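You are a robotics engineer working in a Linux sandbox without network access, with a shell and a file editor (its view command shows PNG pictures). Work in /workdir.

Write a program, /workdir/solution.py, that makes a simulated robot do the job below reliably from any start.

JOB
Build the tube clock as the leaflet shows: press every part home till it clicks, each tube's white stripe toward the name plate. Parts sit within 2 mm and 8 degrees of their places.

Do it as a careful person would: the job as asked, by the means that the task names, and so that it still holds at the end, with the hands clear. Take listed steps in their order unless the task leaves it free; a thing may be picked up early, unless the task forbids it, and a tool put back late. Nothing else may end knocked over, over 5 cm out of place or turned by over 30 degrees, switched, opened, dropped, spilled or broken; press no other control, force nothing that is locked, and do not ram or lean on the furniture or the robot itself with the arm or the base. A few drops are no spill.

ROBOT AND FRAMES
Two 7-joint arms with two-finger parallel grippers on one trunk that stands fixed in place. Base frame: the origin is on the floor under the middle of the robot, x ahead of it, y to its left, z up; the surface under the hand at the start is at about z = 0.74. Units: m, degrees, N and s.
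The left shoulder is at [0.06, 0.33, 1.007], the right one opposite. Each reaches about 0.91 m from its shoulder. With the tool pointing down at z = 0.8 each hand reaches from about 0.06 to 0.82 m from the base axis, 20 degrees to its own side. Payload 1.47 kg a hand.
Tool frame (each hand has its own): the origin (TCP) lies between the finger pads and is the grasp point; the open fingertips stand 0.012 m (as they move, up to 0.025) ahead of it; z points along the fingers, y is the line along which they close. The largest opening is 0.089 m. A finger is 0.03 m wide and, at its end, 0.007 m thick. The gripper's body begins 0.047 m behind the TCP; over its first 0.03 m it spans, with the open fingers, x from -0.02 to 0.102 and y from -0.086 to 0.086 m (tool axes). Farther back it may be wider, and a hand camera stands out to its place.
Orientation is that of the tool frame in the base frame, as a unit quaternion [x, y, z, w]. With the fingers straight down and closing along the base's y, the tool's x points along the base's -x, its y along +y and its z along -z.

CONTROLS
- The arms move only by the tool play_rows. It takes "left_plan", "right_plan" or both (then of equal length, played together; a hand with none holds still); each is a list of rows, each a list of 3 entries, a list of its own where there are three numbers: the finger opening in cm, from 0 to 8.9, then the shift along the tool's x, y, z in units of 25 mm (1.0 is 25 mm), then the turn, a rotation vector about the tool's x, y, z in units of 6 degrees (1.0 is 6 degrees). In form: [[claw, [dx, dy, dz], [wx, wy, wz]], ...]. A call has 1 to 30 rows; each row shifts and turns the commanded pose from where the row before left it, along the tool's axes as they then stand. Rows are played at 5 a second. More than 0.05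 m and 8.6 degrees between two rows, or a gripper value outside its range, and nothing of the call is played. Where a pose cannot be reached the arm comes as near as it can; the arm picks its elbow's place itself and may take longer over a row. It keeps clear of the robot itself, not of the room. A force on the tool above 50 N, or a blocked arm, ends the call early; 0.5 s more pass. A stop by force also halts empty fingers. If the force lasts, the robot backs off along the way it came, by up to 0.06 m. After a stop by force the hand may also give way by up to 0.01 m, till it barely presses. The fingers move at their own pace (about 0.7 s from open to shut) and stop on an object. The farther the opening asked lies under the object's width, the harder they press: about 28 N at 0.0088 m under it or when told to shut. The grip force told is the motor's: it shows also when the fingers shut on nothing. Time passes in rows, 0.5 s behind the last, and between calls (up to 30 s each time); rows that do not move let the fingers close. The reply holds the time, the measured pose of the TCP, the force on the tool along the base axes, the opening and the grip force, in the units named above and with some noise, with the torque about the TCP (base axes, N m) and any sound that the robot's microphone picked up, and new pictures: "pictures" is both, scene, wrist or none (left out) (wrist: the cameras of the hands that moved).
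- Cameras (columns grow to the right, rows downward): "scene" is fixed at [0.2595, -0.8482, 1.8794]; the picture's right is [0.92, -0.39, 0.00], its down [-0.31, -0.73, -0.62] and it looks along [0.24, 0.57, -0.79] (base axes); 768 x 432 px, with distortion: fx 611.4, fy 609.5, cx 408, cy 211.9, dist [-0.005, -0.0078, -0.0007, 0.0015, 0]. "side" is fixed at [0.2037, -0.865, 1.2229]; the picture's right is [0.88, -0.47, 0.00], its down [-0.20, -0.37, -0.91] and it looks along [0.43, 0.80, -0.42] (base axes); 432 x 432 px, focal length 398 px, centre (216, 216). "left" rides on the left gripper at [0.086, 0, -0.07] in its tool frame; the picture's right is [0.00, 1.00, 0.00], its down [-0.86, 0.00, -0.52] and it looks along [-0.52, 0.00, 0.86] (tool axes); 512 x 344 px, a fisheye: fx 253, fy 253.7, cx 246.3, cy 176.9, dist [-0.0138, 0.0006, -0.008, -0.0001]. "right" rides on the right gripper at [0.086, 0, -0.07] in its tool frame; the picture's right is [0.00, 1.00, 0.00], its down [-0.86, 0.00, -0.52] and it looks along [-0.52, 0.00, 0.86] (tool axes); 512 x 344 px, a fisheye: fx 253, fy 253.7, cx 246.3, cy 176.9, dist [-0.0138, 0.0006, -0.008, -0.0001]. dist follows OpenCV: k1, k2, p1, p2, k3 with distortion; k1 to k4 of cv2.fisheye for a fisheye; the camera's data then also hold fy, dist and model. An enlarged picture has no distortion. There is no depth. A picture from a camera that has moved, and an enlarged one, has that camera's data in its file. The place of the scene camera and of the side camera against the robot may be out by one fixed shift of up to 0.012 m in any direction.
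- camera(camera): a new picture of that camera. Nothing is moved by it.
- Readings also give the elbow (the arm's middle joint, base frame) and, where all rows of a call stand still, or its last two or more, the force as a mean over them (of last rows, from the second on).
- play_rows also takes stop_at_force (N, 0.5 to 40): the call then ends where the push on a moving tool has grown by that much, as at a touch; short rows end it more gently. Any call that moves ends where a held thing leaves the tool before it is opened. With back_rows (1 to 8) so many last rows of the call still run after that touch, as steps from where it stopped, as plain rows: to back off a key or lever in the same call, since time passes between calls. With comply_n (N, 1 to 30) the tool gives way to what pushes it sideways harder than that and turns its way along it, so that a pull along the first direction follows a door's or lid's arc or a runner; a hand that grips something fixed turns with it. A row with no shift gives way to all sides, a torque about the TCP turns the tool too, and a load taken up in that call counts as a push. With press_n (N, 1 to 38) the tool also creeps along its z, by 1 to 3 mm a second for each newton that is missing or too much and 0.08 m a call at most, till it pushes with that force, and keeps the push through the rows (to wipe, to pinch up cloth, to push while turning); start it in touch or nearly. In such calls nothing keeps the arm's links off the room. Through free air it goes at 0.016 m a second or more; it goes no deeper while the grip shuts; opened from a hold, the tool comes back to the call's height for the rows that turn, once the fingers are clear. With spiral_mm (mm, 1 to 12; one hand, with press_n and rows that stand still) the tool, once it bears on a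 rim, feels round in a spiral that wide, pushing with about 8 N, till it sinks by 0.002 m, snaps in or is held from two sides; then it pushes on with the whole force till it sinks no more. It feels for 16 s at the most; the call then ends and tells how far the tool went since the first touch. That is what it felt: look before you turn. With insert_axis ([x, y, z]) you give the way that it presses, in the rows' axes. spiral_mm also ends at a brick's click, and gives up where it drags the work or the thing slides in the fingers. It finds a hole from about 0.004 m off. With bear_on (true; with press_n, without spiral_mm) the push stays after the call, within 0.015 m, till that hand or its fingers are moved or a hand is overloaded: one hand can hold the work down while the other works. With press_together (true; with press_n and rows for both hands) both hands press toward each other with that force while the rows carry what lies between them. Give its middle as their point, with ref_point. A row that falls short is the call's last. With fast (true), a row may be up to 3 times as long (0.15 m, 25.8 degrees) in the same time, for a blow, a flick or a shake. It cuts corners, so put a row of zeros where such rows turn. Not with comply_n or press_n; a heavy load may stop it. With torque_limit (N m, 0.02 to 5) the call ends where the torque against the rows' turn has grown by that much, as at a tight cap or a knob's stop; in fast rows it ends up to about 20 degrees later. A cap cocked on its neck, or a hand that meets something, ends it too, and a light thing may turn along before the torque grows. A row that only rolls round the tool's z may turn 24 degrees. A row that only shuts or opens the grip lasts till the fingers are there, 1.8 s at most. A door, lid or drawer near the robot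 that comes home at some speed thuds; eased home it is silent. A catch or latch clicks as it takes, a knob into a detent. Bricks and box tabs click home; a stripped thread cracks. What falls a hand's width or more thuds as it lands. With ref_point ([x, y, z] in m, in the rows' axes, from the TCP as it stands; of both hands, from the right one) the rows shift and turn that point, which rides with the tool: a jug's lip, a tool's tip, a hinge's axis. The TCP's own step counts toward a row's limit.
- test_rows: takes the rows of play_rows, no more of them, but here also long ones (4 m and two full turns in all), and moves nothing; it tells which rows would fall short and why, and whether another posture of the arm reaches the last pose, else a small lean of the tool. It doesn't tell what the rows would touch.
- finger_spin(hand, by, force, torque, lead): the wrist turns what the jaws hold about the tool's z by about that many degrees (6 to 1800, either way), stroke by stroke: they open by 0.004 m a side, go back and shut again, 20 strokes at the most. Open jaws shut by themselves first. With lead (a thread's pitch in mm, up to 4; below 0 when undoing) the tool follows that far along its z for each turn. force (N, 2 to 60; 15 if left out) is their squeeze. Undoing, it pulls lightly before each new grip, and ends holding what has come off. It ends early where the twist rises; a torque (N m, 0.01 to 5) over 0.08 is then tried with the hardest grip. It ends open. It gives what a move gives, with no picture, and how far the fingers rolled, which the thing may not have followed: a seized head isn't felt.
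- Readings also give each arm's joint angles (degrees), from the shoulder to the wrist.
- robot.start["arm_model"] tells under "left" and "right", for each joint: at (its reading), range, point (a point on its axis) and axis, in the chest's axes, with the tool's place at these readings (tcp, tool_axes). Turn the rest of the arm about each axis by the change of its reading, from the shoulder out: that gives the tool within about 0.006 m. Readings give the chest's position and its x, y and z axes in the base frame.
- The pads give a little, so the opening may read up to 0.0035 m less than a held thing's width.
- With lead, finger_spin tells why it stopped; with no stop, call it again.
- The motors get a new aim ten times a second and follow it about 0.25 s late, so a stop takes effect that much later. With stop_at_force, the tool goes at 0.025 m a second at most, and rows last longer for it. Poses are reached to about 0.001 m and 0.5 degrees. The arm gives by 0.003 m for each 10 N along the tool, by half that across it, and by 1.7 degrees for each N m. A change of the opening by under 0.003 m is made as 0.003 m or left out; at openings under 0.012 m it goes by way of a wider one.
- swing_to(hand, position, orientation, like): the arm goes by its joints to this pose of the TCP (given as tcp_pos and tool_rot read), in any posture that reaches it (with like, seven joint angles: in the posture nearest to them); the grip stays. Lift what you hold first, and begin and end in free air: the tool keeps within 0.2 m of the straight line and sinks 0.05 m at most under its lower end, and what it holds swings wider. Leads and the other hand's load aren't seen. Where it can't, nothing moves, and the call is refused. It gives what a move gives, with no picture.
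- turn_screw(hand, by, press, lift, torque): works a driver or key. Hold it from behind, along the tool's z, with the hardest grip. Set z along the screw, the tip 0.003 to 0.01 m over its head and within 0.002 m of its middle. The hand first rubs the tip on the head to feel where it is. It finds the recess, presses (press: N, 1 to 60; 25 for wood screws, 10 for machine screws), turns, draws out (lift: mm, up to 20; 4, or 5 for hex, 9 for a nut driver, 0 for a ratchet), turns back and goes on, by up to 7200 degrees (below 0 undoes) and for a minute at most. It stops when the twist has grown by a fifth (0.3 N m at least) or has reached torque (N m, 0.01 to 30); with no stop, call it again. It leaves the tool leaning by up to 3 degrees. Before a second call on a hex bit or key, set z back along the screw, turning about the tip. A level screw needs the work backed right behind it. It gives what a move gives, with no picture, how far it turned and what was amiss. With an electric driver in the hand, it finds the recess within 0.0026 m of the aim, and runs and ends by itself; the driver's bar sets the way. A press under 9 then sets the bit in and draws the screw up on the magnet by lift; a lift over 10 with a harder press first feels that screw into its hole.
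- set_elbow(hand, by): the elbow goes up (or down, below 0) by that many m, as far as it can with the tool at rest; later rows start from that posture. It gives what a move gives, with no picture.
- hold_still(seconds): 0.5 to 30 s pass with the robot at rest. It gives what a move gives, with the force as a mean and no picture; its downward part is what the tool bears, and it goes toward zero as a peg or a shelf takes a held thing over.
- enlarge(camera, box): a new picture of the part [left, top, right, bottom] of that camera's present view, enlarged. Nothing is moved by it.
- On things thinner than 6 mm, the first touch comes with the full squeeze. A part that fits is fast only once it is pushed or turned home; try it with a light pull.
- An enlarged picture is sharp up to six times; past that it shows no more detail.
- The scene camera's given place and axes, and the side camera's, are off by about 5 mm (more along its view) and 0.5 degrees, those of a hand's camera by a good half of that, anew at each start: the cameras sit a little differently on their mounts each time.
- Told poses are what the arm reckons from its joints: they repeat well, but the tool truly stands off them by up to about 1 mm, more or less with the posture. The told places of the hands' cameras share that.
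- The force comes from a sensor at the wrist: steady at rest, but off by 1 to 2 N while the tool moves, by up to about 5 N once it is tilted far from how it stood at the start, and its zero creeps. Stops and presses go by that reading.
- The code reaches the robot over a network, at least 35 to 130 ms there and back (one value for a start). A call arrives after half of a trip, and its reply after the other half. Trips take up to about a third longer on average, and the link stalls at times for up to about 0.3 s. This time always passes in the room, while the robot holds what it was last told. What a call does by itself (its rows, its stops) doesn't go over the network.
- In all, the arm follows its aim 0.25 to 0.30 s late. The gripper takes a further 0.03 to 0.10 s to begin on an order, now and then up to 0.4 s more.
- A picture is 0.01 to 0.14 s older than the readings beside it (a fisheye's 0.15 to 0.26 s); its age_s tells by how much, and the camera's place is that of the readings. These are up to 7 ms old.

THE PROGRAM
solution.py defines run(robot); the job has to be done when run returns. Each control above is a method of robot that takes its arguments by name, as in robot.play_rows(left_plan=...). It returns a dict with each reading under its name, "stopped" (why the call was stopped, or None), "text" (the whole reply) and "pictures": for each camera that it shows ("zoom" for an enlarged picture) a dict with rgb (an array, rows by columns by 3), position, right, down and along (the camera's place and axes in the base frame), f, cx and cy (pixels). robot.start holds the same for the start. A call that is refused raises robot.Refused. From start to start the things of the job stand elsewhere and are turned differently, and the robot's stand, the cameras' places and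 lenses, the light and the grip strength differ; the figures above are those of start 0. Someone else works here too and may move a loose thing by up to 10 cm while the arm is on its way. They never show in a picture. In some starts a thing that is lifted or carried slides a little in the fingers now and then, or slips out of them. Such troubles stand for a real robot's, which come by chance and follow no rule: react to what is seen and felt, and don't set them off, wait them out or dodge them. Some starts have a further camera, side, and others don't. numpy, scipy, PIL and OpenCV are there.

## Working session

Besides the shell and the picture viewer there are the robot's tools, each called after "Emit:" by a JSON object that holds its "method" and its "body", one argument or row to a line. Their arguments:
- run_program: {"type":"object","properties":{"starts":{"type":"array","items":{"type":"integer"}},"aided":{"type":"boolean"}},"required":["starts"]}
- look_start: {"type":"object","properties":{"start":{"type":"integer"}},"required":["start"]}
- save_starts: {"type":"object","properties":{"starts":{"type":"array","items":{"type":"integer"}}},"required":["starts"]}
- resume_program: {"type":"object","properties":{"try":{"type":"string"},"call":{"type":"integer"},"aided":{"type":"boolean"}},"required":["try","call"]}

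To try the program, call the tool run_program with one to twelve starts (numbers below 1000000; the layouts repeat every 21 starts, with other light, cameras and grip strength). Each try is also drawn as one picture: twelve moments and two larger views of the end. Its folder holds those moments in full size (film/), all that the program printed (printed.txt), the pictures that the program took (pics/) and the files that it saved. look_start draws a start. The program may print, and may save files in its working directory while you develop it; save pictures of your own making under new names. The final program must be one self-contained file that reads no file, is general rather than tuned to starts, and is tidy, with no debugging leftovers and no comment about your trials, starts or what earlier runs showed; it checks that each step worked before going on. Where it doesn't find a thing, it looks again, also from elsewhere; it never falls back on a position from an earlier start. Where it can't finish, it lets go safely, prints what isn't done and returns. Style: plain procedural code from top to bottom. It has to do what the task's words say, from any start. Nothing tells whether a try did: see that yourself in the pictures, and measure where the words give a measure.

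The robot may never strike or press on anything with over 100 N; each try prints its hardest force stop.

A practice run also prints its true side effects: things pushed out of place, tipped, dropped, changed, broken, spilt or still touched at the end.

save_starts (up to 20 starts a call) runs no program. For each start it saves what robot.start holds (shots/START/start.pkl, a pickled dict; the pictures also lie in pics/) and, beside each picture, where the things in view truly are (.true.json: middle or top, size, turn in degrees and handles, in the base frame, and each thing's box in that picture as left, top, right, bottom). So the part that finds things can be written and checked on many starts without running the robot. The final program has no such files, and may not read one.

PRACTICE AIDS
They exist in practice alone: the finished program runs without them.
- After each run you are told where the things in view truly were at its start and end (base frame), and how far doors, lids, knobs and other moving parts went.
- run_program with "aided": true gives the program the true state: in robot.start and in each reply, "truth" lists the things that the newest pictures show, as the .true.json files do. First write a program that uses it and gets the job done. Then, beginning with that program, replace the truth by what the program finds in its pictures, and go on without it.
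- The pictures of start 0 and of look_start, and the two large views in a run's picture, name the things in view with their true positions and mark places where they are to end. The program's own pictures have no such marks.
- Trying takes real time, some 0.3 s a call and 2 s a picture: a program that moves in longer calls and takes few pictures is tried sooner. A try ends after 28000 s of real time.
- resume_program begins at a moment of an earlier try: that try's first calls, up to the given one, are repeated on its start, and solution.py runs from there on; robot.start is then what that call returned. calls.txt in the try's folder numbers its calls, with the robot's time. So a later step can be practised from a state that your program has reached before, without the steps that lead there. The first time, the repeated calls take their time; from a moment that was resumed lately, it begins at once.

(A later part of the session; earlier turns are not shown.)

```bash
cd /workdir; cat src/g_plan.py
```

```text
# ---------------------------------------------------------------- planning grasps

IMPOSSIBLE = 1000
LIFT = 0.09
SOCKET_HEIGHT = 0.0305
ALL_ROUND = range(0, 360, 15)
# These parts settle upright by themselves when they are let go at a tilt.
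SQUAT = (*MODULES, "knob")
SYMMETRY = {"hood": (0, 180), "knob": ALL_ROUND, "lamp": ALL_ROUND}


def grip(start, end, width, directions, floor=1.5, ceiling=999, lean=-1, cost=0, roll=0):
    """A way to hold a part, in mm and degrees in its own frame.

    start, end: the line that the pads touch. directions: where the hand's camera may face.
    floor, ceiling: the heights between which the fingers stay. lean: the most at which it can still be pressed home.
    cost: how little the grip is liked. roll: how far it is turned about the part's length."""
    return {"line": np.linspace(start, end, 12) * MM, "width": width * MM, "span": np.array([floor, ceiling]) * MM,
            "turns": [spin(X, roll) @ spin(Z, direction) for direction in directions], "lean": lean, "cost": cost,
            "margin": (5 if start[2] == end[2] else 2) * MM}


def module_grips(kind, x, y, width, top):
    """A module is pressed home by its tallest component, and can be moved by the edges of its board too."""
    length = MODULES[kind][1]
    return [grip((x, y, 7.6), (x, y, top), width, (0, 180), floor=8.5, lean=10),
            grip((1 - length / 2, 0, 6.8), (length / 2 - 1, 0, 6.8), 23, (0, 180), cost=8),
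            grip((0, -10.5, 6.8), (0, 10.5, 6.8), length, (90, 270), cost=8)]


GRIPS = {
    "timer": module_grips("timer", -2, 1.8, 18, 13.6), "logic": module_grips("logic", -7, 1.6, 17, 15.6),
    "buzzer": module_grips("buzzer", 0, 2, 16, 16.5), "power": module_grips("power", -6, 1.5, 17, 18),
    "hood": [grip((0, 0, 4), (0, 0, 26), 40, (0, 180), floor=4, lean=10)],
    "knob": [grip((0, 0, 0), (0, 0, 15), 22, ALL_ROUND, lean=20)],
    "lamp": [grip((0, 0, 9), (0, 0, 25), 11, ALL_ROUND, floor=9, lean=60),
             grip((0, 0, 7), (0, 0, 25), 11, ALL_ROUND, lean=60, cost=5),
             grip((0, 0, 26), (0, 0, 39), 8, ALL_ROUND, floor=26, lean=60, cost=25)],
    # The glass has twelve facets, and sits best in the fingers when held across two of them.
    "tube": [grip((0, 0, 28), (0, 0, 54), 18.5, range(15, 360, 30), floor=28, lean=20),
             grip((0, 0, 28), (0, 0, 54), 18.5, (0, 180), floor=28, cost=3)],
}
# Grips that leave the top of a part free for the other hand, whose fingertips stay above HEAD_FLOOR.
FOOT_GRIPS = {
    **dict.fromkeys(MODULES, [grip((0, 0, 0), (0, 0, 6), 20.6, (0, 180), floor=-99, ceiling=5.8)]),
    "knob": [grip((0, 0, 0), (0, 0, 7), 22, range(0, 360, 30), floor=-99, ceiling=6.3)],
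    "hood": [grip((x, 0, 2), (x, 0, 26), 40, (0, 180), floor=-99) for x in (-50, 50)]
    + [grip((x, -20, 13), (x, 20, 13), 26.3, (0, 180), floor=-99, roll=90) for x in (-75, 75)],
}
HEAD_FLOOR = 9 * MM
MEETING = shift(0.48, 0, 1.1)


def lay_pads(way, turn, pose, ground):
    """The tool's pose in the part's frame that covers a grip's line best at a given turn, and the length covered."""
    tip, outside = tip_reach(way["width"]), way["width"] / 2 + 0.013
    across, deep = np.meshgrid(np.linspace(-12, 12, 9) * MM, np.arange(-8, 25, 0.5) * MM)
    origins = way["line"].mean(0) - place(turn, np.stack([across.ravel(), 0 * deep.ravel(), tip - deep.ravel()], 1))
    corners = origins[:, None] + place(turn, list(product((-0.015, 0.015), (-outside, outside), (tip, tip - 0.03))))
    floor, ceiling = way["span"]
    levels, heights = corners[..., 2], place(pose, corners)[..., 2]
    clear = ((floor < levels) & (levels < ceiling) & (heights > ground + 1.5 * MM)).all(1)
    line = (way["line"] - origins[:, None]) @ turn[:3, :3]
    inside = np.minimum(0.015 - np.abs(line[..., 0]), 0.015 - np.abs(line[..., 2] - tip + 0.015))
    cover = clear * np.clip(inside / way["margin"], 0, 1).mean(1) * np.linalg.norm(way["line"][-1] - way["line"][0])
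    best = np.argmax(cover - 0.05 * np.abs(across.ravel()) - 0.001 * deep.ravel())
    return shift(*origins[best]) @ turn, cover[best]


def rough_grasps(kind, pose):
    """Grasps right across a part however it lies, also off its middle or shallow, to get it out of a tight spot."""
    corners, found = corners_of(SHAPES[kind], pose), []
    for direction in ALL_ROUND:
        local = place(spin(Z, -direction), corners)
        (_, width, height), middle = np.ptp(local, axis=0), (local.min(0) + local.max(0)) / 2
        for lean, aside, share in product((0, 20, 40), (0, -6, 6, -11, 11), (0.1, 0.35, 0.6)) if width < 0.06 else []:
            tool = spin(Z, direction) @ shift(*middle) @ tool_down(0, lean) @ shift(aside * MM, 0, -tip_reach(width))
            tips = place(tool, [[side, 0, tip_reach(width)] for side in (-0.015, 0.015)])
            tool = raised(tool, corners[:, 2].min() + max(1.5 * MM, share * height) - tips[:, 2].min())
            found.append((30 + 600 * width + 0.5 * lean + abs(aside) + 40 * share, inverse(pose) @ tool, width))
    return found


def grasps(kind, pose, aim):
    """The ways to take a part where it rests, each as cost, tool pose in the part's frame and width."""
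    ground, pressing, found = max(TABLE_Z, lowest(SHAPES[kind], pose)), aim == "seat", []
    if ground > TABLE_Z + 0.018:
        ground = max(ground, TABLE_Z + SOCKET_HEIGHT)
    for way in FOOT_GRIPS.get(kind, []) if aim == "hand over" else GRIPS[kind]:
        for start in way["turns"]:
            askew = abs((pose @ start)[2, 1])
            for lean in range(-180, 180, 5) if askew < (0.2 if pressing else 0.6) else []:
                turn = start @ tool_down(0, lean)
                slant = 180 - tilt_of(pose @ turn)
                if slant < 58 and not (pressing and abs(lean) > way["lean"]):
                    grasp, cover = lay_pads(way, turn, pose, ground)
                    if cover > 2 * MM:
                        cost = way["cost"] + 0.3 * slant + 50 * askew + 0.4 * abs(lean) * pressing + 0.06 / cover
                        found.append((cost, grasp, way["width"]))
    return sorted(found + (rough_grasps(kind, pose) if aim == "as it lies" else []), key=lambda entry: entry[0])


@cache
def hand_points(gap):
    """Points all over the gripper, the closer together the nearer to the fingertips."""
    points = []
    for _, corners, _ in hand_solids(gap):
        low, high = corners.min(0), corners.max(0)
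        step = 3 * MM if high[2] > -0.01 else 8 * MM
        grid = np.stack(np.meshgrid(*(np.linspace(a, b, int((b - a) / step) + 2) for a, b in zip(low, high))), -1)
        points.append(grid[((grid == low) | (grid == high)).any(-1)])
    return np.concatenate(points)


def obstacles():
    """Maps of the heights to keep above, with wider and wider margins, each with the cost of not doing so."""
    heights = np.max([WORLD["fixed"], WORLD["loose"], relief()], 0).astype(np.float32)
    return [(cost, widened(heights, margin) + TABLE_Z)
            for cost, margin in ((IMPOSSIBLE, 0), (25, 0.002), (10, 0.006), (4, 0.016))]


def clearance(points, heights):
    return np.min(points[:, 2] - heights[cell_of(points)])


def effort(hand, tool, gap, maps):
    """The cost of a tool pose, from the arm's stretch and the room round the hand."""
    stretch = np.linalg.norm(place(tool, WRIST) - ARMS[hand]["points"][0])
    if not 0.27 < stretch < 0.725:
        return IMPOSSIBLE
    points = place(tool, hand_points(gap))
    cells = cell_of(points)
    crowding = sum(cost for cost, heights in maps if (heights[cells] > points[:, 2]).any())
    return crowding + 20 * abs(stretch - 0.5) + 300 * max(0, stretch - 0.68, 0.35 - stretch)


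def outlook(hand, tool):
    """The pose from which the camera sees, past the fingers, the place that a tool pose works on."""
    back = tool @ shift(-0.04, 0, -LIFT)
    return drawn_in(hand, raised(back, max(0, tool[2, 3] + LIFT - back[2, 3])), WRIST, 0.69)


def can_reach(hand, tool, maps):
    """Whether the arm gets to a pose with its wrist joint clear of the table and what stands on it."""
    joints = joints_for(hand, tool)
    return joints is not None and clearance(arm_chain(hand, joints)[1][5] + WRIST_UNDERSIDE, maps[0][1]) > 0


def can_visit(hand, tool, maps):
    return (effort(hand, tool, 0.05, maps[:2]) < IMPOSSIBLE
            and all(can_reach(hand, pose, maps) for pose in (tool, overhead(hand, tool))))


def can_work(hand, tool, maps):
    return (can_visit(hand, outlook(hand, tool), maps)
            and all(can_reach(hand, raised(tool, up), maps) for up in (0, LIFT)))


def head_grasp(kind):
    """The grasp by which a hand takes a part over from the other, and its width."""
    way = GRIPS[kind][0]
    return shift(*way["line"][0, :2], HEAD_FLOOR + tip_reach(way["width"])) @ tool_down(0), way["width"]


def meeting(hand, kind, grasp):
    """A pose in which a hand can offer a part to the other, or None."""
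    second, turn = head_grasp(kind)[0], np.eye(4)
    ways = [(grasp - second)[:3, 2], grasp[:3, 0]]
    turn[:3, :3] = Rotation.align_vectors([-SIDE[hand] * Y, Z], ways, weights=[100, 1])[0].as_matrix()
    for roll in 0, 45, -45, 90, -90, 135, -135, 180:
        pose = MEETING @ spin(Y, roll) @ turn
        if all(joints_for(holder, pose @ hold @ shift(z=-back)) is not None
               for holder, hold in ((hand, grasp), (OTHER[hand], second)) for back in (0, LIFT)):
            return pose
    return None


def attitude(kind, pose, grasp, aim):
    """How a part is let go at the origin, for each of the aims: "seat", "upright", "hand over" and "as it lies"."""
    if aim == "as it lies":
        return resting(SHAPES[kind], pose, np.zeros(3))
    if aim == "upright" and tilt_of(pose) > 45 and kind in SQUAT:
        lean = heading([-grasp[2, 2], grasp[2, 0]])
        return resting(SHAPES[kind], grasp @ spin(Y, -np.clip(lean, -25, 25)) @ inverse(grasp), np.zeros(3))
    return np.eye(4)


def best_move(kind, pose, aim, places, maps):
    """The cheapest way to carry a part to one of the places, which come with costs of their own, or None."""
    least, move, passing = IMPOSSIBLE, None, aim == "hand over"
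    for cost, grasp, width in grasps(kind, pose, aim) if places else []:
        turn = attitude(kind, pose, grasp, aim)
        letting_go = turn @ (head_grasp(kind)[0] if passing else grasp)
        slant = 180 - tilt_of(letting_go)
        if aim != "seat":
            cost += 0.005 * slant ** 2
        for hand in HANDS if cost < least and slant < 62 else []:
            # After setbacks chance has a say, so that the same way is not tried over and over.
            taking = cost + effort(hand, pose @ grasp, width + 0.012, maps) + 6 * WORLD["setbacks"] * RANDOM.random()
            if taking >= least:
                continue
            placer = OTHER[hand] if passing else hand
            totals = np.array([taking + extra + effort(placer, at @ letting_go, width + 0.006, maps)
                               for extra, at in places])
            if totals.min() >= least or not can_work(hand, pose @ grasp, maps):
                continue
            if passing and meeting(hand, kind, grasp) is None:
                continue
            for k in totals.argsort()[:6]:
                if totals[k] < least and can_work(placer, places[k][1] @ letting_go, maps):
                    least = totals[k] - 1
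                    move = {"hand": hand, "kind": kind, "grasp": grasp, "width": width, "aim": aim,
                            "target": places[k][1] @ turn}
    return move


def free_places(kind, pose, hand, maps):
    """Roomy places on the table for a part to wait at, handy for an arm, each with its cost."""
    room = CELL * cv2.distanceTransform((maps[0][1] <= np.float32(TABLE_Z)).astype(np.uint8), cv2.DIST_L2, 3)
    needed = max(0.03, np.linalg.norm(np.ptp(corners_of(SHAPES[kind], np.eye(4)), axis=0)) / 2)
    stretch = np.linalg.norm((GRID - ARMS[hand]["points"][0])[..., :2], axis=-1)
    cost = (500 * np.maximum(0, needed + 0.05 - room) + 400 * np.maximum(0, np.abs(stretch - 0.5) - 0.1)
            + 20 * np.linalg.norm(GRID - pose[:3, 3], axis=-1))
    cost[(room < needed) | (GRID[..., 0] < 0.37 + needed) | ~WORK_AREA] = IMPOSSIBLE
    spots = []
    while len(spots) < 5 and cost.min() < IMPOSSIBLE:
        spots.append((cost.min(), GRID[np.unravel_index(cost.argmin(), cost.shape)]))
        cost[np.linalg.norm(GRID - spots[-1][1], axis=-1) < 0.12] = IMPOSSIBLE
    return [(cost, shift(*spot) @ spin(Z, yaw)) for cost, spot in spots for yaw in range(0, 360, 30)]


def plan_move(kind, pose, seat, ready):
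    """The next move for a part: to its seat if it is ready and that can be done, else to a better place."""
    maps, hand = obstacles(), nearest_hand(seat[:3, 3])
    seats = [(0, seat @ spin(Z, yaw)) for yaw in SYMMETRY.get(kind, (0,))] if ready else []
    handy, lying = free_places(kind, pose, hand, maps), resting(SHAPES[kind], pose, np.zeros(3))
    anywhere = handy + [(cost + 30, at) for cost, at in free_places(kind, pose, OTHER[hand], maps)]
    aims = {"seat": seats, "upright": handy if tilt_of(pose) < 140 else [],
            "hand over": anywhere if tilt_of(pose) > 45 else []}
    for aim, places in aims.items():
        move = best_move(kind, pose, aim, places, maps)
        if not move and places and tilt_of(pose) > 70:
            onward = (entry for entry in handy if best_move(kind, entry[1] @ lying, aim, places, maps))
            move = best_move(kind, pose, "as it lies", list(islice(onward, 6)), maps)
        if move:
            return move
    move = best_move(kind, pose, "as it lies", anywhere, maps)
    if not move:
        raise Setback(f"there is no way to take the {kind}")
    return move
```

```bash
cd /workdir; cat src/h_job.py
```

```text
# ---------------------------------------------------------------- handling parts

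STEPS = ([(kind, shift(x * MM, 0.027, 0.0236)) for kind, (x, _, _) in MODULES.items()]
         + [("hood", shift(0, 0.027, 0.0236))] + [("knob", shift(x * MM, 0.027, 0.03)) for x in KNOB_XS]
         + [("lamp", shift(x * MM, -0.026, 0.0245)) for x in LAMP_XS]
         + [("tube", shift(x * MM, -0.026, 0.024)) for x in TUBE_XS])
# The score of a close-up above which it shows the part.
SURE = 0.3
# How far (mm and degrees) parts may move in the fingers where this differs from the rest: modules held by
# a round component can twist, and the hood only sinks, since pressing levels it.
SLIDES = {"timer": (0.7, 0.3, 4, 0.3, 4, 8), "buzzer": (0.7, 0.3, 4, 0.3, 4, 8), "hood": (0.1, 0.3, 4, 0.1, 0.1, 0.3)}


def steps_left():
    return STEPS[len(WORLD["seated"]):]


def measure(pictures, kind, pose):
    """A part's exact pose from close-ups, and the share of its outline that agrees."""
    leaning = 10 < tilt_of(pose) < 80 and len(pictures) > 1
    turning = 0 if kind in ROUND and tilt_of(pose) < 5 else 4
    slack = np.r_[np.abs(pose[:3, :3].T @ np.diag([3, 3, 3 * leaning])).sum(1), turning * np.abs(pose[2, :3])]
    solids = SHAPES[kind]
    if kind == "hood" and stands(kind, pose):
        # Colours tell the hood's place only roughly, so the edges of its top are sought from further off first.
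        solids = solids + [block("smoke", 0, 0, 26.1, 26.1, 84, 19.7, True)]
        pose = fit_pose(pictures, solids, pose, 10 * slack, 9)[0]
    return fit_pose(pictures, solids, pose, slack + leaning * np.array([0, 0, 0, 5, 5, 0]), 2.5)[:2]


def weigh_close_up(picture):
    return discount_plinth(weigh_colours(picture, 2))


def stands(kind, pose):
    """Whether a part stands upright on the table."""
    return tilt_of(pose) < 1 and abs(pose[2, 3] - TABLE_Z) < MM


def identify(pictures, kind, spot):
    """Try the ways in which a part may rest near a spot against close-ups. Gives the best score and exact pose."""
    solids, weighed, found = SHAPES[kind], [weigh_close_up(picture) for picture in pictures], []
    ways = ways_to_rest(kind, spot, True)
    for _, rough in rank(weighed, solids, ways, 0.015)[:8]:
        score, rough = match(weighed, solids, [rough], 0.0046)
        found.append((score, *measure(pictures, kind, rough)))
    score, pose, share = max(found, key=lambda entry: entry[0] + entry[2])
    if share < 0.4 and stands(kind, pose):
        score -= 0.5
    if len(pictures) > 1 and WORLD["setbacks"]:
        askew = max((match_freely(weighed, solids, rough) for _, rough in rank(weighed[-1:], solids, ways, 0.015)[:8]),
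                    key=lambda entry: entry[0])
        if askew[0] > score + 0.4 or score < SURE:
            score, pose = askew[0] - 0.15, askew[1]
    if kind == "knob":
        pose = knob_by_bore(pictures, pose)
    if kind in ROUND and tilt_of(pose) > 1:
        pose = pose @ spin(Z, heading(pose[2, :2]))
    if score > SURE and not stands(kind, pose):
        # What seems to be a fallen part may be another part that stands.
        spot = GRID[cell_of(middle_of(solids, pose))]
        for other in {other for other, _ in steps_left()} - {kind}:
            if match(weighed, SHAPES[other], ways_to_rest(other, spot, False), 0.01)[0] > score + 0.2:
                return -np.inf, pose
    return score, pose


def examine(robot, kind, pose):
    """Look at a part from near by, and from more sides after a setback or if it has fallen or hides its stripe.

    Gives its pose, or None if it is not there, and whether all is known to seat it."""
    solids, maps, pictures, score = SHAPES[kind], obstacles(), [], 0
    cell = cell_of(middle_of(solids, pose))
    spot = GRID[cell] + relief()[cell] * Z
    hand = nearest_hand(spot)
    outward = heading(spot - ARMS[hand]["points"][0])
    first = (heading(-pose[:3, 1]) if kind == "tube" else outward) + 75 * max(0, WORLD["setbacks"] - 1)
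    looks = [(first + turn, 0) for turn in (0, 120, -120, 60, -60, 180, 90, -90, 30, -30, 150, -150)]
    for side, lean in looks + [(outward, 30), (outward, 50)]:
        height = max(spot[2] + 0.01, corners_of(solids, pose)[:, 2].max() - 0.055)
        tool = shift(*spot[:2], height) @ tool_down(side, lean) @ shift(0.045, 0, -0.12)
        if lean and pictures or not can_visit(hand, tool, maps):
            continue
        travel(robot, hand, tool)
        if ARMS[hand]["opening"] < 0.04:
            set_opening(robot, hand, 0.05)
        pictures = pictures[-1:] + [close_up(robot, hand, corners_of(solids, pose), 0.025)]
        score, pose = identify(pictures, kind, spot)
        if len(pictures) < 2 and (score > -0.4 if WORLD["setbacks"] else score > SURE and not stands(kind, pose)):
            continue
        if score < SURE or kind != "tube" or not stands(kind, pose):
            break
        for picture in pictures:
            stripe = stripe_heading(picture, measure([picture], kind, pose)[0])
            if stripe is not None:
                return shift(*pose[:3, 3]) @ spin(Z, stripe + 90), True
    return pose if score >= SURE else None, kind == "lamp" or kind != "tube" and stands(kind, pose)


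def find_part(robot, kind):
    """Go through the likeliest finds of a kind until one proves right."""
    finds = WORLD["finds"][kind]
    while finds and (finds[0][0] > -0.8 or WORLD["setbacks"]):
        _, guess = finds.pop(0)
        pose, ready = examine(robot, kind, guess)
        if pose is not None:
            forget_part(kind, guess)
            forget_part(kind, pose)
            return pose, ready
    raise Setback(f"no {kind} is where it was seen")


def take_hold(robot, move, pose):
    """Shut the fingers on a part, and note how it looks in them."""
    hand, kind, grasp, width = (move[key] for key in ("hand", "kind", "grasp", "width"))
    arm = ARMS[hand]
    set_opening(robot, hand, 0)
    if abs(arm["gap"] - width + 0.5 * MM) > (3 * MM if move["aim"] == "seat" else 0.6 * width):
        raise Setback(f"the fingers did not get the {kind}")
    x, _, z = (inverse(arm["tool"]) @ pose @ grasp)[:3, 3]
    held = shift(x, 0, z) @ inverse(grasp)
    pinch = shift(*place(arm["tool"], (tip_reach(width) - 0.006) * Z)) @ spin(Z, heading(arm["tool"][:3, 1]) + 90)
    picture = close_up(robot, hand, corners_of(SHAPES[kind], arm["tool"] @ held), 0.015)
    points, angles = learn_marks(picture, SHAPES[kind], arm["tool"] @ held)
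    if len(points) < 30:
        raise Setback(f"the {kind} does not show in the fingers")
    arm["load"] = dict(move, width=arm["gap"], held=held, taken=held, clicked=False, pinch=inverse(arm["tool"]) @ pinch,
                       marks=place(inverse(pinch) @ arm["tool"] @ held, points), angles=angles)


def pick(robot, move, pose):
    """Make sure that a part is still in its place, take it and lift it."""
    hand, kind, grasp = move["hand"], move["kind"], move["grasp"]
    arm, solids = ARMS[hand], SHAPES[kind]
    travel(robot, hand, outlook(hand, pose @ grasp))
    set_opening(robot, hand, move["width"] + 0.012)
    picture = close_up(robot, hand, corners_of(solids, pose))
    score, rough = match([weigh_close_up(picture)], solids, [pose], 0.004)
    if score < (SURE if stands(kind, pose) else -0.2):
        raise Setback(f"the {kind} has moved")
    # The first look saw the whole part, so its pose holds unless the colours lead to a clearly better fit.
    first, share = measure([picture], kind, pose)
    second, better = measure([picture], kind, shift(*middle_of(solids, rough) - middle_of(solids, pose)) @ pose)
    pose = second if better > share + 0.1 or not stands(kind, pose) else first
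    goal = pose @ grasp
    move_straight(robot, hand, raised(goal, LIFT))
    move_straight(robot, hand, raised(goal, 0.04))
    move_straight(robot, hand, goal, 0.01, stop_at_force=4)
    if arm["tool"][2, 3] > goal[2, 3] + 2.5 * MM:
        raise Setback(f"the fingers met something at the {kind}")
    take_hold(robot, dict(move, refuge=pose), pose)
    if kind in ("lamp", "tube") and 10 < tilt_of(pose) < 70:
        move_straight(robot, hand, shift(*0.025 * pose[:3, 2]) @ arm["aim"], 0.005)
    move_straight(robot, hand, raised(arm["aim"], goal[2, 3] + LIFT - arm["aim"][2, 3]), 0.02)


def hand_over(robot, move):
    """Pass a fallen part from the hand that holds its foot to the other hand. Gives the move that is left."""
    giver, taker, pose = move["hand"], OTHER[move["hand"]], meeting(move["hand"], move["kind"], move["grasp"])
    grasp, width = head_grasp(move["kind"])
    onward = dict(move, hand=taker, grasp=grasp, width=width, refuge=move["target"])
    travel(robot, giver, pose @ move["grasp"])
    ARMS[taker]["parked"] = False
    try:
        swing(robot, taker, pose @ grasp @ shift(z=-LIFT))
        set_opening(robot, taker, width + 0.014)
        move_straight(robot, taker, pose @ grasp, 0.01, stop_at_force=4)
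        take_hold(robot, onward, pose)
    finally:
        idle = giver if ARMS[taker]["load"] else taker
        ARMS[idle]["load"] = None
        set_opening(robot, idle, width + 0.016)
        move_straight(robot, idle, ARMS[idle]["aim"] @ shift(z=-LIFT), 0.015)
        park(robot, idle)
    return onward


def check_hold(robot, hand):
    """Follow how the part has slid, tipped or twisted in the fingers since it was taken. Gives how far it sank (mm)."""
    arm = ARMS[hand]
    load = arm["load"]
    spread = np.array(SLIDES.get(load["kind"], (0.7, 0.3, 4, 0.3, 4, 0.3)))
    picture = close_up(robot, hand, corners_of(SHAPES[load["kind"]], arm["tool"] @ load["taken"]), 0.015)
    slide, clearness = follow_marks(picture, load["marks"], load["angles"], arm["tool"] @ load["pinch"], spread)
    slide[np.abs(slide) < [1, 1, 0.8, 2, 1.8, 1.5]] = 0
    slide *= clearness > 0.2
    load["held"] = load["pinch"] @ nudge(slide) @ inverse(load["pinch"]) @ load["taken"]
    return -slide[2]


def carry(robot, hand, goal):
    """Take the part in the hand to a tool pose: straight and just over what is on the table, or else by a swing."""
    arm, path = ARMS[hand], joint_path(hand, goal)
    points = np.r_[hand_points(0.05), corners_of(SHAPES[arm["load"]["kind"]], arm["load"]["held"])]
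    heights = obstacles()[-1][1]
    rise = max(0, 0.02 - min(clearance(place(pose, points), heights) for pose in path))
    path = [raised(pose, rise) for pose in path]
    if rise > 0.045 or any(joints_for(hand, pose) is None for pose in path[::3]):
        travel(robot, hand, goal)
    else:
        play(robot, hand, path + [goal])


def release(robot, hand):
    """Open the fingers a little and draw them up. A part that has clicked counts as seated from here on."""
    arm = ARMS[hand]
    if arm["load"] and arm["load"]["clicked"]:
        WORLD["seated"].append(steps_left()[0])
    arm["load"] = None
    if arm["opening"] == 0:
        set_opening(robot, hand, arm["gap"] + 0.007)
    move_straight(robot, hand, raised(arm["aim"], np.clip(SWING_Z - arm["aim"][2, 3], 0, LIFT)), 0.02)


def set_down(robot, hand, target):
    """Put the part in the hand on the table."""
    load = ARMS[hand]["load"]
    carry(robot, hand, raised(target @ inverse(load["held"]), LIFT))
    move_straight(robot, hand, raised(target @ inverse(load["held"]), 0.035), stop_at_force=4)
    check_hold(robot, hand)
    move_straight(robot, hand, raised(target @ inverse(load["held"]), 0.01), 0.005, stop_at_force=4)
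    move_straight(robot, hand, raised(target @ inverse(load["held"]), -0.003), 0.002, stop_at_force=3)
    release(robot, hand)


def locate_plinth(robot, hand, seat):
    """Measure the plinth afresh around a seat, past the part in the hand."""
    arm, plinth = ARMS[hand], WORLD["plinth"]
    picture = close_up(robot, hand, place(plinth @ seat, [[x, y, 0] for x in (-0.06, 0.06) for y in (-0.06, 0.06)]), 0)
    solids = assembly() + untraced(SHAPES[arm["load"]["kind"]], inverse(plinth) @ arm["tool"] @ arm["load"]["held"])
    plinth, share = fit_plinth(picture, solids, plinth, [2, 2, 0, 0, 0, 1])
    if share < 0.4:
        raise Setback("the plinth is not where it was")
    WORLD["plinth"] = plinth


def wiggle(tool, centre, radius, yaw):
    """Poses that lead a held part round a small level circle while they rock it about its upright axis."""
    angles, reaches = np.arange(1, 13) * np.pi / 4, radius * np.r_[0.6, np.ones(9), 0.6, 0]
    ways = zip(reaches * np.cos(angles), reaches * np.sin(angles), yaw * np.sin(angles * 4 / 3))
    return [shift(x, y) @ turned_about(centre, turn) @ tool for x, y, turn in ways]


def push_in(robot, hand, home):
    """Push the held part into its seat till it clicks, feeling for it if need be, and hard only once it sinks."""
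    arm = ARMS[hand]
    load, centre = arm["load"], home[:3, 3]
    down = {"insert_axis": (-arm["tool"][2, :3]).tolist()} if tilt_of(arm["tool"]) < 177 else {}

    def entered(margin=3.2 * MM):
        return load["clicked"] or (arm["tool"] @ load["held"])[2, 3] < centre[2] + margin

    def push(force, poses=None):
        yielding = {} if poses else {"comply_n": 2}
        play(robot, hand, poses or [arm["aim"]] * 6, press_n=force, bear_on=True, **down, **yielding)

    def feel_for_key():
        """Turn a tube either way till the flat of its base drops into the socket."""
        straight = arm["aim"]
        for way in 1, -1:
            for yaws in [[yaw] * 2 for yaw in range(3, 22, 3)] + [[14, 7, 0, 0]]:
                if not entered():
                    level = raised(straight, arm["aim"][2, 3] - straight[2, 3])
                    push(8, [turned_about(centre, way * yaw) @ level for yaw in yaws])

    push(8)
    # The pin strips of a module need a firm push right from the rim.
    force = 16 if load["kind"] in MODULES else 9
    if load["kind"] in MODULES and not entered():
        push(force)
    for radius in 0.8 * MM, 1.5 * MM:
        if not entered():
            push(force, wiggle(arm["aim"], centre, radius, 3 if load["kind"] == "tube" else 0.6))
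        if load["kind"] == "tube" and radius < MM:
            feel_for_key()
    for firm in 20, 26, 32:
        # How the hood hangs in the fingers is less well known than for the other parts.
        if load["clicked"] or not (entered() or load["kind"] == "hood" and entered(8 * MM)):
            break
        # A long part may have sunk at one end only; a wider circle lets the other end drop in.
        if firm == 32 and load["kind"] not in ROUND:
            push(force, wiggle(arm["aim"], centre, 2.5 * MM, 0.6))
        push(firm)
    play(robot, hand, [arm["aim"]] * 8, press_n=2, comply_n=1, **down)


def press_home(robot, hand, target):
    """Bring the part in the hand to its seat and press it in till it clicks."""
    arm = ARMS[hand]
    load, seat = arm["load"], inverse(WORLD["plinth"]) @ target
    view = outlook(hand, shift(*0.02 * WORLD["plinth"][:3, 1]) @ target @ inverse(load["held"]))
    carry(robot, hand, view)
    for _ in range(3):
        locate_plinth(robot, hand, seat)
        home = WORLD["plinth"] @ seat
        for height in LIFT, 0.04:
            move_straight(robot, hand, raised(home @ inverse(load["held"]), height))
        if check_hold(robot, hand) > 2.5 and load["kind"] in MODULES:
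            raise Setback(f"the {load['kind']} has slid too far in the fingers to be pressed")
        for height, pace in (0.025, 0.008), (0.015 if load["kind"] == "knob" else 0.01, 0.005):
            move_straight(robot, hand, raised(home @ inverse(load["held"]), height), pace, stop_at_force=5)
        push_in(robot, hand, home)
        if load["clicked"]:
            return release(robot, hand)
        # Pictures hardly tell which way up the smoked hood is, but upside down it stays far above its seat.
        WORLD["hood upside down"] = load["kind"] == "hood" and (arm["tool"] @ load["held"] - home)[2, 3] > 0.012
        move_straight(robot, hand, raised(arm["aim"], 0.015), 0.005)
        move_straight(robot, hand, raised(arm["aim"], LIFT - 0.02))
        if WORLD["hood upside down"]:
            break
        move_straight(robot, hand, view)
    raise Setback(f"the {load['kind']} did not click in")


def install(robot, kind, seat):
    """Find a part, move it on till it can be taken properly, and seat it."""
    pose, ready = find_part(robot, kind)
    # A part that keeps giving trouble where it is goes to a free place first.
    ready = ready and WORLD["setbacks"] < 3
    if WORLD.pop("hood upside down", False) and stands(kind, pose):
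        pose, ready = resting(SHAPES[kind], pose @ spin(X, 180), pose[:3, 3]), False
    for _ in range(6):
        move = plan_move(kind, pose, WORLD["plinth"] @ seat, ready)
        pick(robot, move, pose)
        if move["aim"] == "seat":
            return press_home(robot, move["hand"], move["target"])
        if move["aim"] == "hand over":
            move = hand_over(robot, move)
        set_down(robot, move["hand"], move["target"])
        pose, ready = examine(robot, kind, move["target"])
        if pose is None:
            break
    raise Setback(f"the {kind} did not come within reach")


def clear_hands(robot):
    """Put back what a hand still holds, and draw the hands up."""
    for hand, arm in ARMS.items():
        if arm["load"] and not arm["load"]["clicked"] and arm["gap"] > 4 * MM:
            arm["load"]["width"] = arm["gap"]
            move_straight(robot, hand, raised(arm["aim"], max(0, TABLE_Z + 0.13 - arm["aim"][2, 3])), 0.02)
            set_down(robot, hand, arm["load"]["refuge"])
        elif arm["load"] or arm["aim"][2, 3] < TABLE_Z + 0.11:
            release(robot, hand)


def run(robot):
    learn_arms(robot.start)
    while steps_left() and WORLD["setbacks"] < 8:
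        try:
            clear_hands(robot)
            survey(robot, [kind for kind, _ in steps_left()])
            for kind, seat in steps_left():
                install(robot, kind, seat)
                WORLD["setbacks"] = 0
        except (Setback, robot.Refused) as trouble:
            print("Setback:", trouble)
            WORLD["setbacks"] += 1
    for _ in range(3):
        try:
            clear_hands(robot)
            for hand in HANDS:
                park(robot, hand)
        except (Setback, robot.Refused) as trouble:
            print("Setback:", trouble)
    print("Not done: " + ", ".join(kind for kind, _ in steps_left()) if steps_left() else "The clock is built.")
```

```bash
cd /workdir; cp -r src dev/src_032; cat dev/all.py; echo ------; cat dev/z8.py; echo ------; cat dev/ed.py; echo -----; cat dev/judge.py; echo -----; cat dev/drop.py; echo ----; cat dev/log.py; ls runs
```

```text
exec(open('/workdir/dev/off.py').read())
for f in ('d_find','e_motion','f_world','g_plan','h_job'): exec(open(f'/workdir/src/{f}.py').read())
import json,re
def P(f):
    z=L(f); z['layers']=cv2.split(cv2.GaussianBlur(z['rgb'].astype(np.float32),(0,0),0.8)); return z
def truth0(n):
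    T=json.load(open(glob.glob(f'/workdir/shots/{n%21}/pics/*scene*.true.json')[0]))
    return T['things'] if isinstance(T,dict) else T
_T={}
def P(f):
    z=L(f); z['layers']=cv2.split(cv2.GaussianBlur(z['rgb'].astype(np.float32),(0,0),0.8))
    if 'table' not in z: z['table']=table_colour(z['layers'])
    return z
def over(z,solids,pose,size=512,only=True):
    im=z['rgb'].astype(float); im=np.clip((im/np.percentile(im,99))**0.7*255,0,255).astype(np.uint8)[...,::-1].copy()
    lab=draw_solids(z,solids,pose,z['free'].shape)
    for i,(_,V,tr) in enumerate(solids):
        Q,n=outline(z,V,pose); uv=project(z,place(pose,Q))
        for u in uv[sample(lab,uv-1.5*n,0)==i+1]: cv2.circle(im,tuple(np.round(u*16).astype(int)),16,(0,255,0) if tr else (255,0,255),-1,cv2.LINE_AA,4)
    return cv2.resize(im,(size,size))
------
exec(open('/workdir/dev/all.py').read())
d='/workdir/runs/032_start77'
learn_arms(pickle.load(open('/workdir/shots/14/start.pkl','rb')))
z=L(glob.glob(d+'/116_*')[0]); WORLD.update(plinth=z['plinth'],seated=z['seated'],setbacks=1)
ws=[f for f in sorted(glob.glob(d+'/*wide.pkl')) if int(f.split('/')[-1][:3])<116][-8:]
map_heights([weigh_colours(P(f)) for f in ws]); WORLD['finds']={}
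pics=[P(glob.glob(d+'/%d_*'%n)[0]) for n in (115,116)]
s,pose=identify(pics,'buzzer',np.array([0.4,0.115,0.74])); print(s,pose)
sheet([over(p,SHAPES['buzzer'],pose) for p in pics],2,'a')
for aim in 'upright','hand over':
    g=grasps('buzzer',pose,aim); print(aim,len(g),[(round(c),round(180-tilt_of(pose@G)),w) for c,G,w in g[:8]])
for t in (127*X,-127*X,121*X,-121*X,-110*X,110*X,105*Y):
    p=resting(SHAPES['buzzer'],spin(t,1),np.array([0.5,0.3,0.74]))
    print(t,[(aim,len(grasps('buzzer',p,aim))) for aim in ('upright','hand over')])
------
def sub(f,a,b):
    f=f if '/' in f else '/workdir/src/'+f
    s=open(f).read(); assert s.count(a)==1,(f,a,s.count(a)); open(f,'w').write(s.replace(a,b))
def between(f,a,b,new):
    f=f if '/' in f else '/workdir/src/'+f
    s=open(f).read(); i=s.index(a); j=s.index(b,i) if b else len(s); open(f,'w').write(s[:i]+new+s[j:])
-----


KIND={'clock plinth':'plinth','logic module':'logic','timer module':'timer','power module':'power','buzzer module':'buzzer','smoked hood':'hood','brass knob':'knob','dot lamp':'lamp','glow tube':'tube'}
@_wrap('run')
def _(f,robot):
    try: f(robot)
    finally:
        T=robot.camera(camera='scene').get('truth')
        if T:
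            P=[t for t in T if 'plinth' in t['name']][0]; P0=[t for t in robot.start['truth'] if 'plinth' in t['name']][0]
            F=shift(*P['centre'][:2],TABLE_Z)@spin(Z,P['yaw']); out='JUDGE plinth moved %.0f mm %.0f deg;'%(1000*np.hypot(*(np.array(P['centre'])-P0['centre'])[:2]),wrap(P['yaw']-P0['yaw']))
            for kind,seat in STEPS:
                ts=[t for t in T if KIND.get(t['name'])==kind]
                if not ts: out+=' %s?'%kind; continue
                t=min(ts,key=lambda t:np.hypot(*(place(inverse(F),t['centre'])-seat[:3,3])[:2])); e=(place(inverse(F),t['centre'])-seat[:3,3])*1000
                dz=(t['foot_top_z'][0]-TABLE_Z-seat[2,3])*1000; yaw=wrap(t['yaw']-P['yaw'])
                if kind=='hood': yaw=wrap(2*yaw)/2
                if kind in('knob','lamp'): yaw=0
                bad=np.hypot(*e[:2])>3 or abs(dz)>2 or abs(yaw)>5 or t['tilt']>3
                out+=' %s%s(%.0f,%.0f,%.0f,%d)'%('BAD-' if bad else '',kind[:2],*e[:2],dz,yaw) if bad or kind=='tube' else ''
            LOG(out)
-----


_D={'done':set(),'rng':None}
STEPS[:]=STEPS[:8]+STEPS[9:10]
MODES=['plinth','plinth','plinth','rack']
def _truth(robot,kind,near=None):
    T=robot.camera(camera='scene').get('truth') or []
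    return ['(%.3f,%.3f z%.0f t%.0f y%.0f)'%(*t['centre'][:2],1000*(t['foot_top_z'][0]-TABLE_Z),t['tilt'],t['yaw']) for t in T if KIND.get(t['name'])==kind and (kind not in ROUND or t['tilt']>3 or kind=='knob')]
@_wrap('set_down')
def _(f,robot,hand,target):
    k=ARMS[hand]['load']['kind']; f(robot,hand,target); LOG('  TRUE after set_down',*_truth(robot,k))
@_wrap('press_home')
def _(f,robot,hand,target):
    n=len(WORLD['seated']); A=ARMS[hand]; kind=A['load']['kind']
    if n in _D['done']: return f(robot,hand,target)
    _D['done'].add(n)
    rng=_D['rng']=_D['rng'] or np.random.default_rng(int(abs(robot.start['left_tcp_pos'][0]+robot.start['pictures']['scene']['f'])*1e4))
    mode=rng.choice(MODES)
    maps=obstacles()
    for _ in range(200):
        if mode in('table','low'):
            pl=free_places('hood' if kind=='hood' else 'tube',shift(0.6,0.3*SIDE[hand],0.74),hand,maps); p=pl[12*rng.integers(min(2,len(pl)//12))][1][:3,3]
            out=heading(p-A['points'][0])
            goal=shift(*p[:2],0.89 if kind!='hood' else 0.9)@tool_down(out,rng.uniform(70,105))@spin(Z,rng.choice([0,90,-90,150,-150]) if kind!='hood' else rng.choice([90,-90]))
            if mode=='low': goal=shift(*p[:2],0.81)@tool_down(out,25)
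        else:
            if mode=='plinth': p=place(WORLD['plinth'],[rng.uniform(-0.12,0.12),rng.uniform(-0.05,0.05),0])
            else: c=GRID[(np.abs(WORLD['fixed']-0.015)<1e-4)&WORK_AREA&(GRID[...,0]<0.8)]; p=c[rng.integers(len(c))]
            goal=shift(*p[:2],0.87+0.03*(kind=='tube'))@tool_down(heading(p-A['points'][0])+rng.uniform(-90,90),rng.uniform(0,8))
        if joints_for(hand,goal) is not None and joints_for(hand,overhead(hand,goal)) is not None: break
    else: LOG('no drop pose'); return f(robot,hand,target)
    travel(robot,hand,goal); A['load']=None; set_opening(robot,hand,0.06); robot.hold_still(seconds=2)
    move_straight(robot,hand,raised(A['aim'],0.08)); robot.hold_still(seconds=2)
    LOG('DROP',kind,mode,p[:2],*_truth(robot,kind))
    raise Setback('dropped on purpose')

@_wrap('find_part')
def _(f,robot,kind):
    if kind in ROUND and len(WORLD['seated']) in _D['done']:
        T=[t for t in robot.camera(camera='scene').get('truth') or [] if KIND.get(t['name'])==kind]
        T0=[t for t in robot.start['truth'] if KIND.get(t['name'])==kind]
        still=[t for t in T if any(np.hypot(*(np.array(t['centre'])-u['centre'])[:2])<0.005 for u in T0)]
        F=WORLD['finds'][kind]; F[:]=[e for e in F if all(np.hypot(*(middle_of(SHAPES[kind],e[1])-t['centre'])[:2])>0.015 for t in still)]
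    return f(robot,kind)
@_wrap('hand_over')
def _(f,robot,move):
    r=f(robot,move); LOG('  PLAN handed over gap %.1f'%(1000*ARMS[r['hand']]['gap'])); return r
----


import pickle, time as _time
np.set_printoptions(precision=2,suppress=True,linewidth=200)
_S={'n':0,'t':0,'f':None,'step':''}
def LOG(*a):
    if _S['f'] is None: _S['f']=open('log.txt','w')
    print('%6.1f'%_S['t'],*a,file=_S['f'],flush=True)
def six(T): return np.r_[T[:3,3]*1000,turn_vector(T)]
def _wrap(name):
    def deco(g):
        f=globals()[name]
        globals()[name]=lambda *a,**k: g(f,*a,**k)
    return deco
@_wrap('take_readings')
def _(f,r):
    _S['t']=r.get('time',_S['t']); return f(r)
def _keep(z,tag,**kw):
    _S['n']+=1; pickle.dump(dict({k:v for k,v in z.items() if k not in('layers','cells','evidence')},**kw),open('%03d_%s.pkl'%(_S['n'],tag),'wb'))
@_wrap('close_up')
def _(f,robot,hand,*a,**k):
    import sys
    who=sys._getframe(2).f_code.co_name
    who={'take_hold':'grip'}.get(who,who)
    z=f(robot,hand,*a,**k); A=ARMS[hand]
    _keep(z,who[:6]+'_'+_S['step'],tool=A['tool'],gap=A['gap'],load=A['load'],plinth=WORLD['plinth'],seated=list(WORLD['seated'])); return z
@_wrap('wide_view')
def _(f,robot,hand):
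    z=f(robot,hand); _keep(z,'wide'); return z
@_wrap('search')
def _(f,pics,kind,*a):
    _S['quiet']=1; r=f(pics,kind,*a); _S['quiet']=0
    LOG(' search',kind,' '.join('%.2f(%.3f,%.3f%s)'%(s,*middle_of(SHAPES[kind],p)[:2],' t%.0f'%tilt_of(p) if tilt_of(p)>5 else '') for s,p in r)); return r
@_wrap('match')
def _(f,*a):
    r=f(*a)
    import sys
    if not _S.get('quiet'): LOG('  match %.2f #%d'%(r[0],_S['n']),r[1][:3,3]*1000,'yaw %.0f tilt %.0f'%(heading(r[1][:3,0]),tilt_of(r[1])))
    return r
@_wrap('fit_pose')
def _(f,pics,solids,pose,*a):
    r=f(pics,solids,pose,*a)
    if not _S.get('quiet'): LOG('  fit %.2f #%d'%(r[1],_S['n']),six(inverse(pose)@r[0]),six(r[2]) if len(a)>2 else '')
    return r
@_wrap('stripe_heading')
def _(f,*a):
    r=f(*a); LOG('  stripe',r); return r
@_wrap('plan_move')
def _(f,kind,pose,*a):
    t=_time.process_time(); m=f(kind,pose,*a)
    LOG(' PLAN',kind,m['hand'],'slant %.0f w%.0f'%(180-tilt_of(pose@m['grasp']),m['width']*1000),m['aim']+('' if m['aim']=='seat' else ' %s tilt %.0f'%(m['target'][:2,3],tilt_of(m['target']))),'grasp',six(m['grasp'])[:3],'%.1fs'%(_time.process_time()-t)); return m
@_wrap('install')
def _(f,robot,kind,seat):
    _S['step']=kind; LOG('=====',kind,seat[0,3])
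    try: return f(robot,kind,seat)
    except Exception as e:
        LOG('!!!!!',repr(e)); k=(kind,round(seat[0,3],3)); _S[k]=_S.get(k,0)+1
        if _S.get('skip') and _S[k]>=5: LOG('SKIP',k); clear_hands(robot); WORLD['seated'].append((kind,seat)); return
        raise
@_wrap('push_in')
def _(f,robot,hand,home):
    _S['home']=home; _S['line']=''
    try: r=f(robot,hand,home)
    finally: _S['home']=None; LOG('  PUSH',_S['step'],hand[0],_S['line'])
    return r
@_wrap('play')
def _(f,robot,hand,poses,**o):
    r=f(robot,hand,poses,**o); A=ARMS[hand]
    if _S.get('home') is not None and A['load']:
        e=(inverse(WORLD['plinth'])@A['tool']@A['load']['held']-inverse(WORLD['plinth'])@_S['home'])[:3,3]*1000
        _S['line']+=' %s%s:%.1f(%.1f,%.1f)%s%s'%('' if 'comply_n' in o else 'w' if len(poses)>5 else 'y',o.get('press_n'),e[2],e[0],e[1],r.get('heard') or '',' STOP '+r['stopped'].split('): ')[-1][:28] if r['stopped'] else '')
    elif r['stopped'] or r.get('heard'): LOG('  stop',str(r['stopped'])[:75],r.get('heard'),'z %.4f gap %.4f'%(A['tool'][2,3],A['gap']),r[hand+'_ft_force'])
    return r
@_wrap('pick')
def _(f,robot,m,pose):
    f(robot,m,pose); A=ARMS[m['hand']]; LOG('  picked gap %.1f'%(A['gap']*1000),six(A['load']['held']@m['grasp'])[:3])
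@_wrap('identify')
def _(f,pics,kind,spot):
    _S['quiet']=1
    try: r=f(pics,kind,spot)
    finally: _S['quiet']=0
    LOG('  ident %.2f #%d'%(r[0],_S['n']),r[1][:3,3]*1000,'yaw %.0f tilt %.0f'%(heading(r[1][:3,0]),tilt_of(r[1]))); return r
@_wrap('follow_marks')
def _(f,*a):
    r=f(*a); LOG('  SLIDE' if (np.abs(r[0])>[1,1,1.5,2,1.8,1.5]).any() else '  hold',_S['step'],'#%d %.2f'%(_S['n'],r[1]),np.round(r[0],1)); return r
@_wrap('clear_hands')
def _(f,robot):
    try: return f(robot)
    except Exception as e: LOG('!!!!! in clear_hands',repr(e)); raise
@_wrap('survey')
def _(f,robot,k):
    try: return f(robot,k)
    except Exception as e: LOG('!!!!! in survey',repr(e)); raise
@_wrap('travel')
def _(f,robot,hand,goal):
    import sys
    if sys._getframe(2).f_code.co_name=='carry': LOG('  SWUNG',_S['step'])
    return f(robot,hand,goal)
020_start1
020_start10
020_start12
020_start13
020_start15
020_start18
020_start2
020_start4
020_start7
020_start9
021_start1
022_start10
023_start1
023_start12
023_start13
023_start4
023_start7
023_start9
024_start12
024_start13
024_start3
024_start9
025_start12
025_start13
025_start3
025_start9
026_start12
026_start13
026_start3
026_start7
027_start12
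027_start13
027_start3
027_start7
028_start14
028_start16
028_start17
028_start19
028_start24
028_start42
028_start44
028_start46
028_start47
028_start50
028_start52
028_start53
029_start43
029_start44
029_start45
029_start47
029_start48
029_start49
029_start50
029_start51
029_start54
029_start55
029_start57
029_start60
030_start43
030_start48
030_start51
030_start56
030_start58
030_start59
030_start61
030_start63
030_start64
030_start65
030_start66
030_start67
032_start12
032_start13
032_start3
032_start7
032_start71
032_start72
032_start73
032_start77
```

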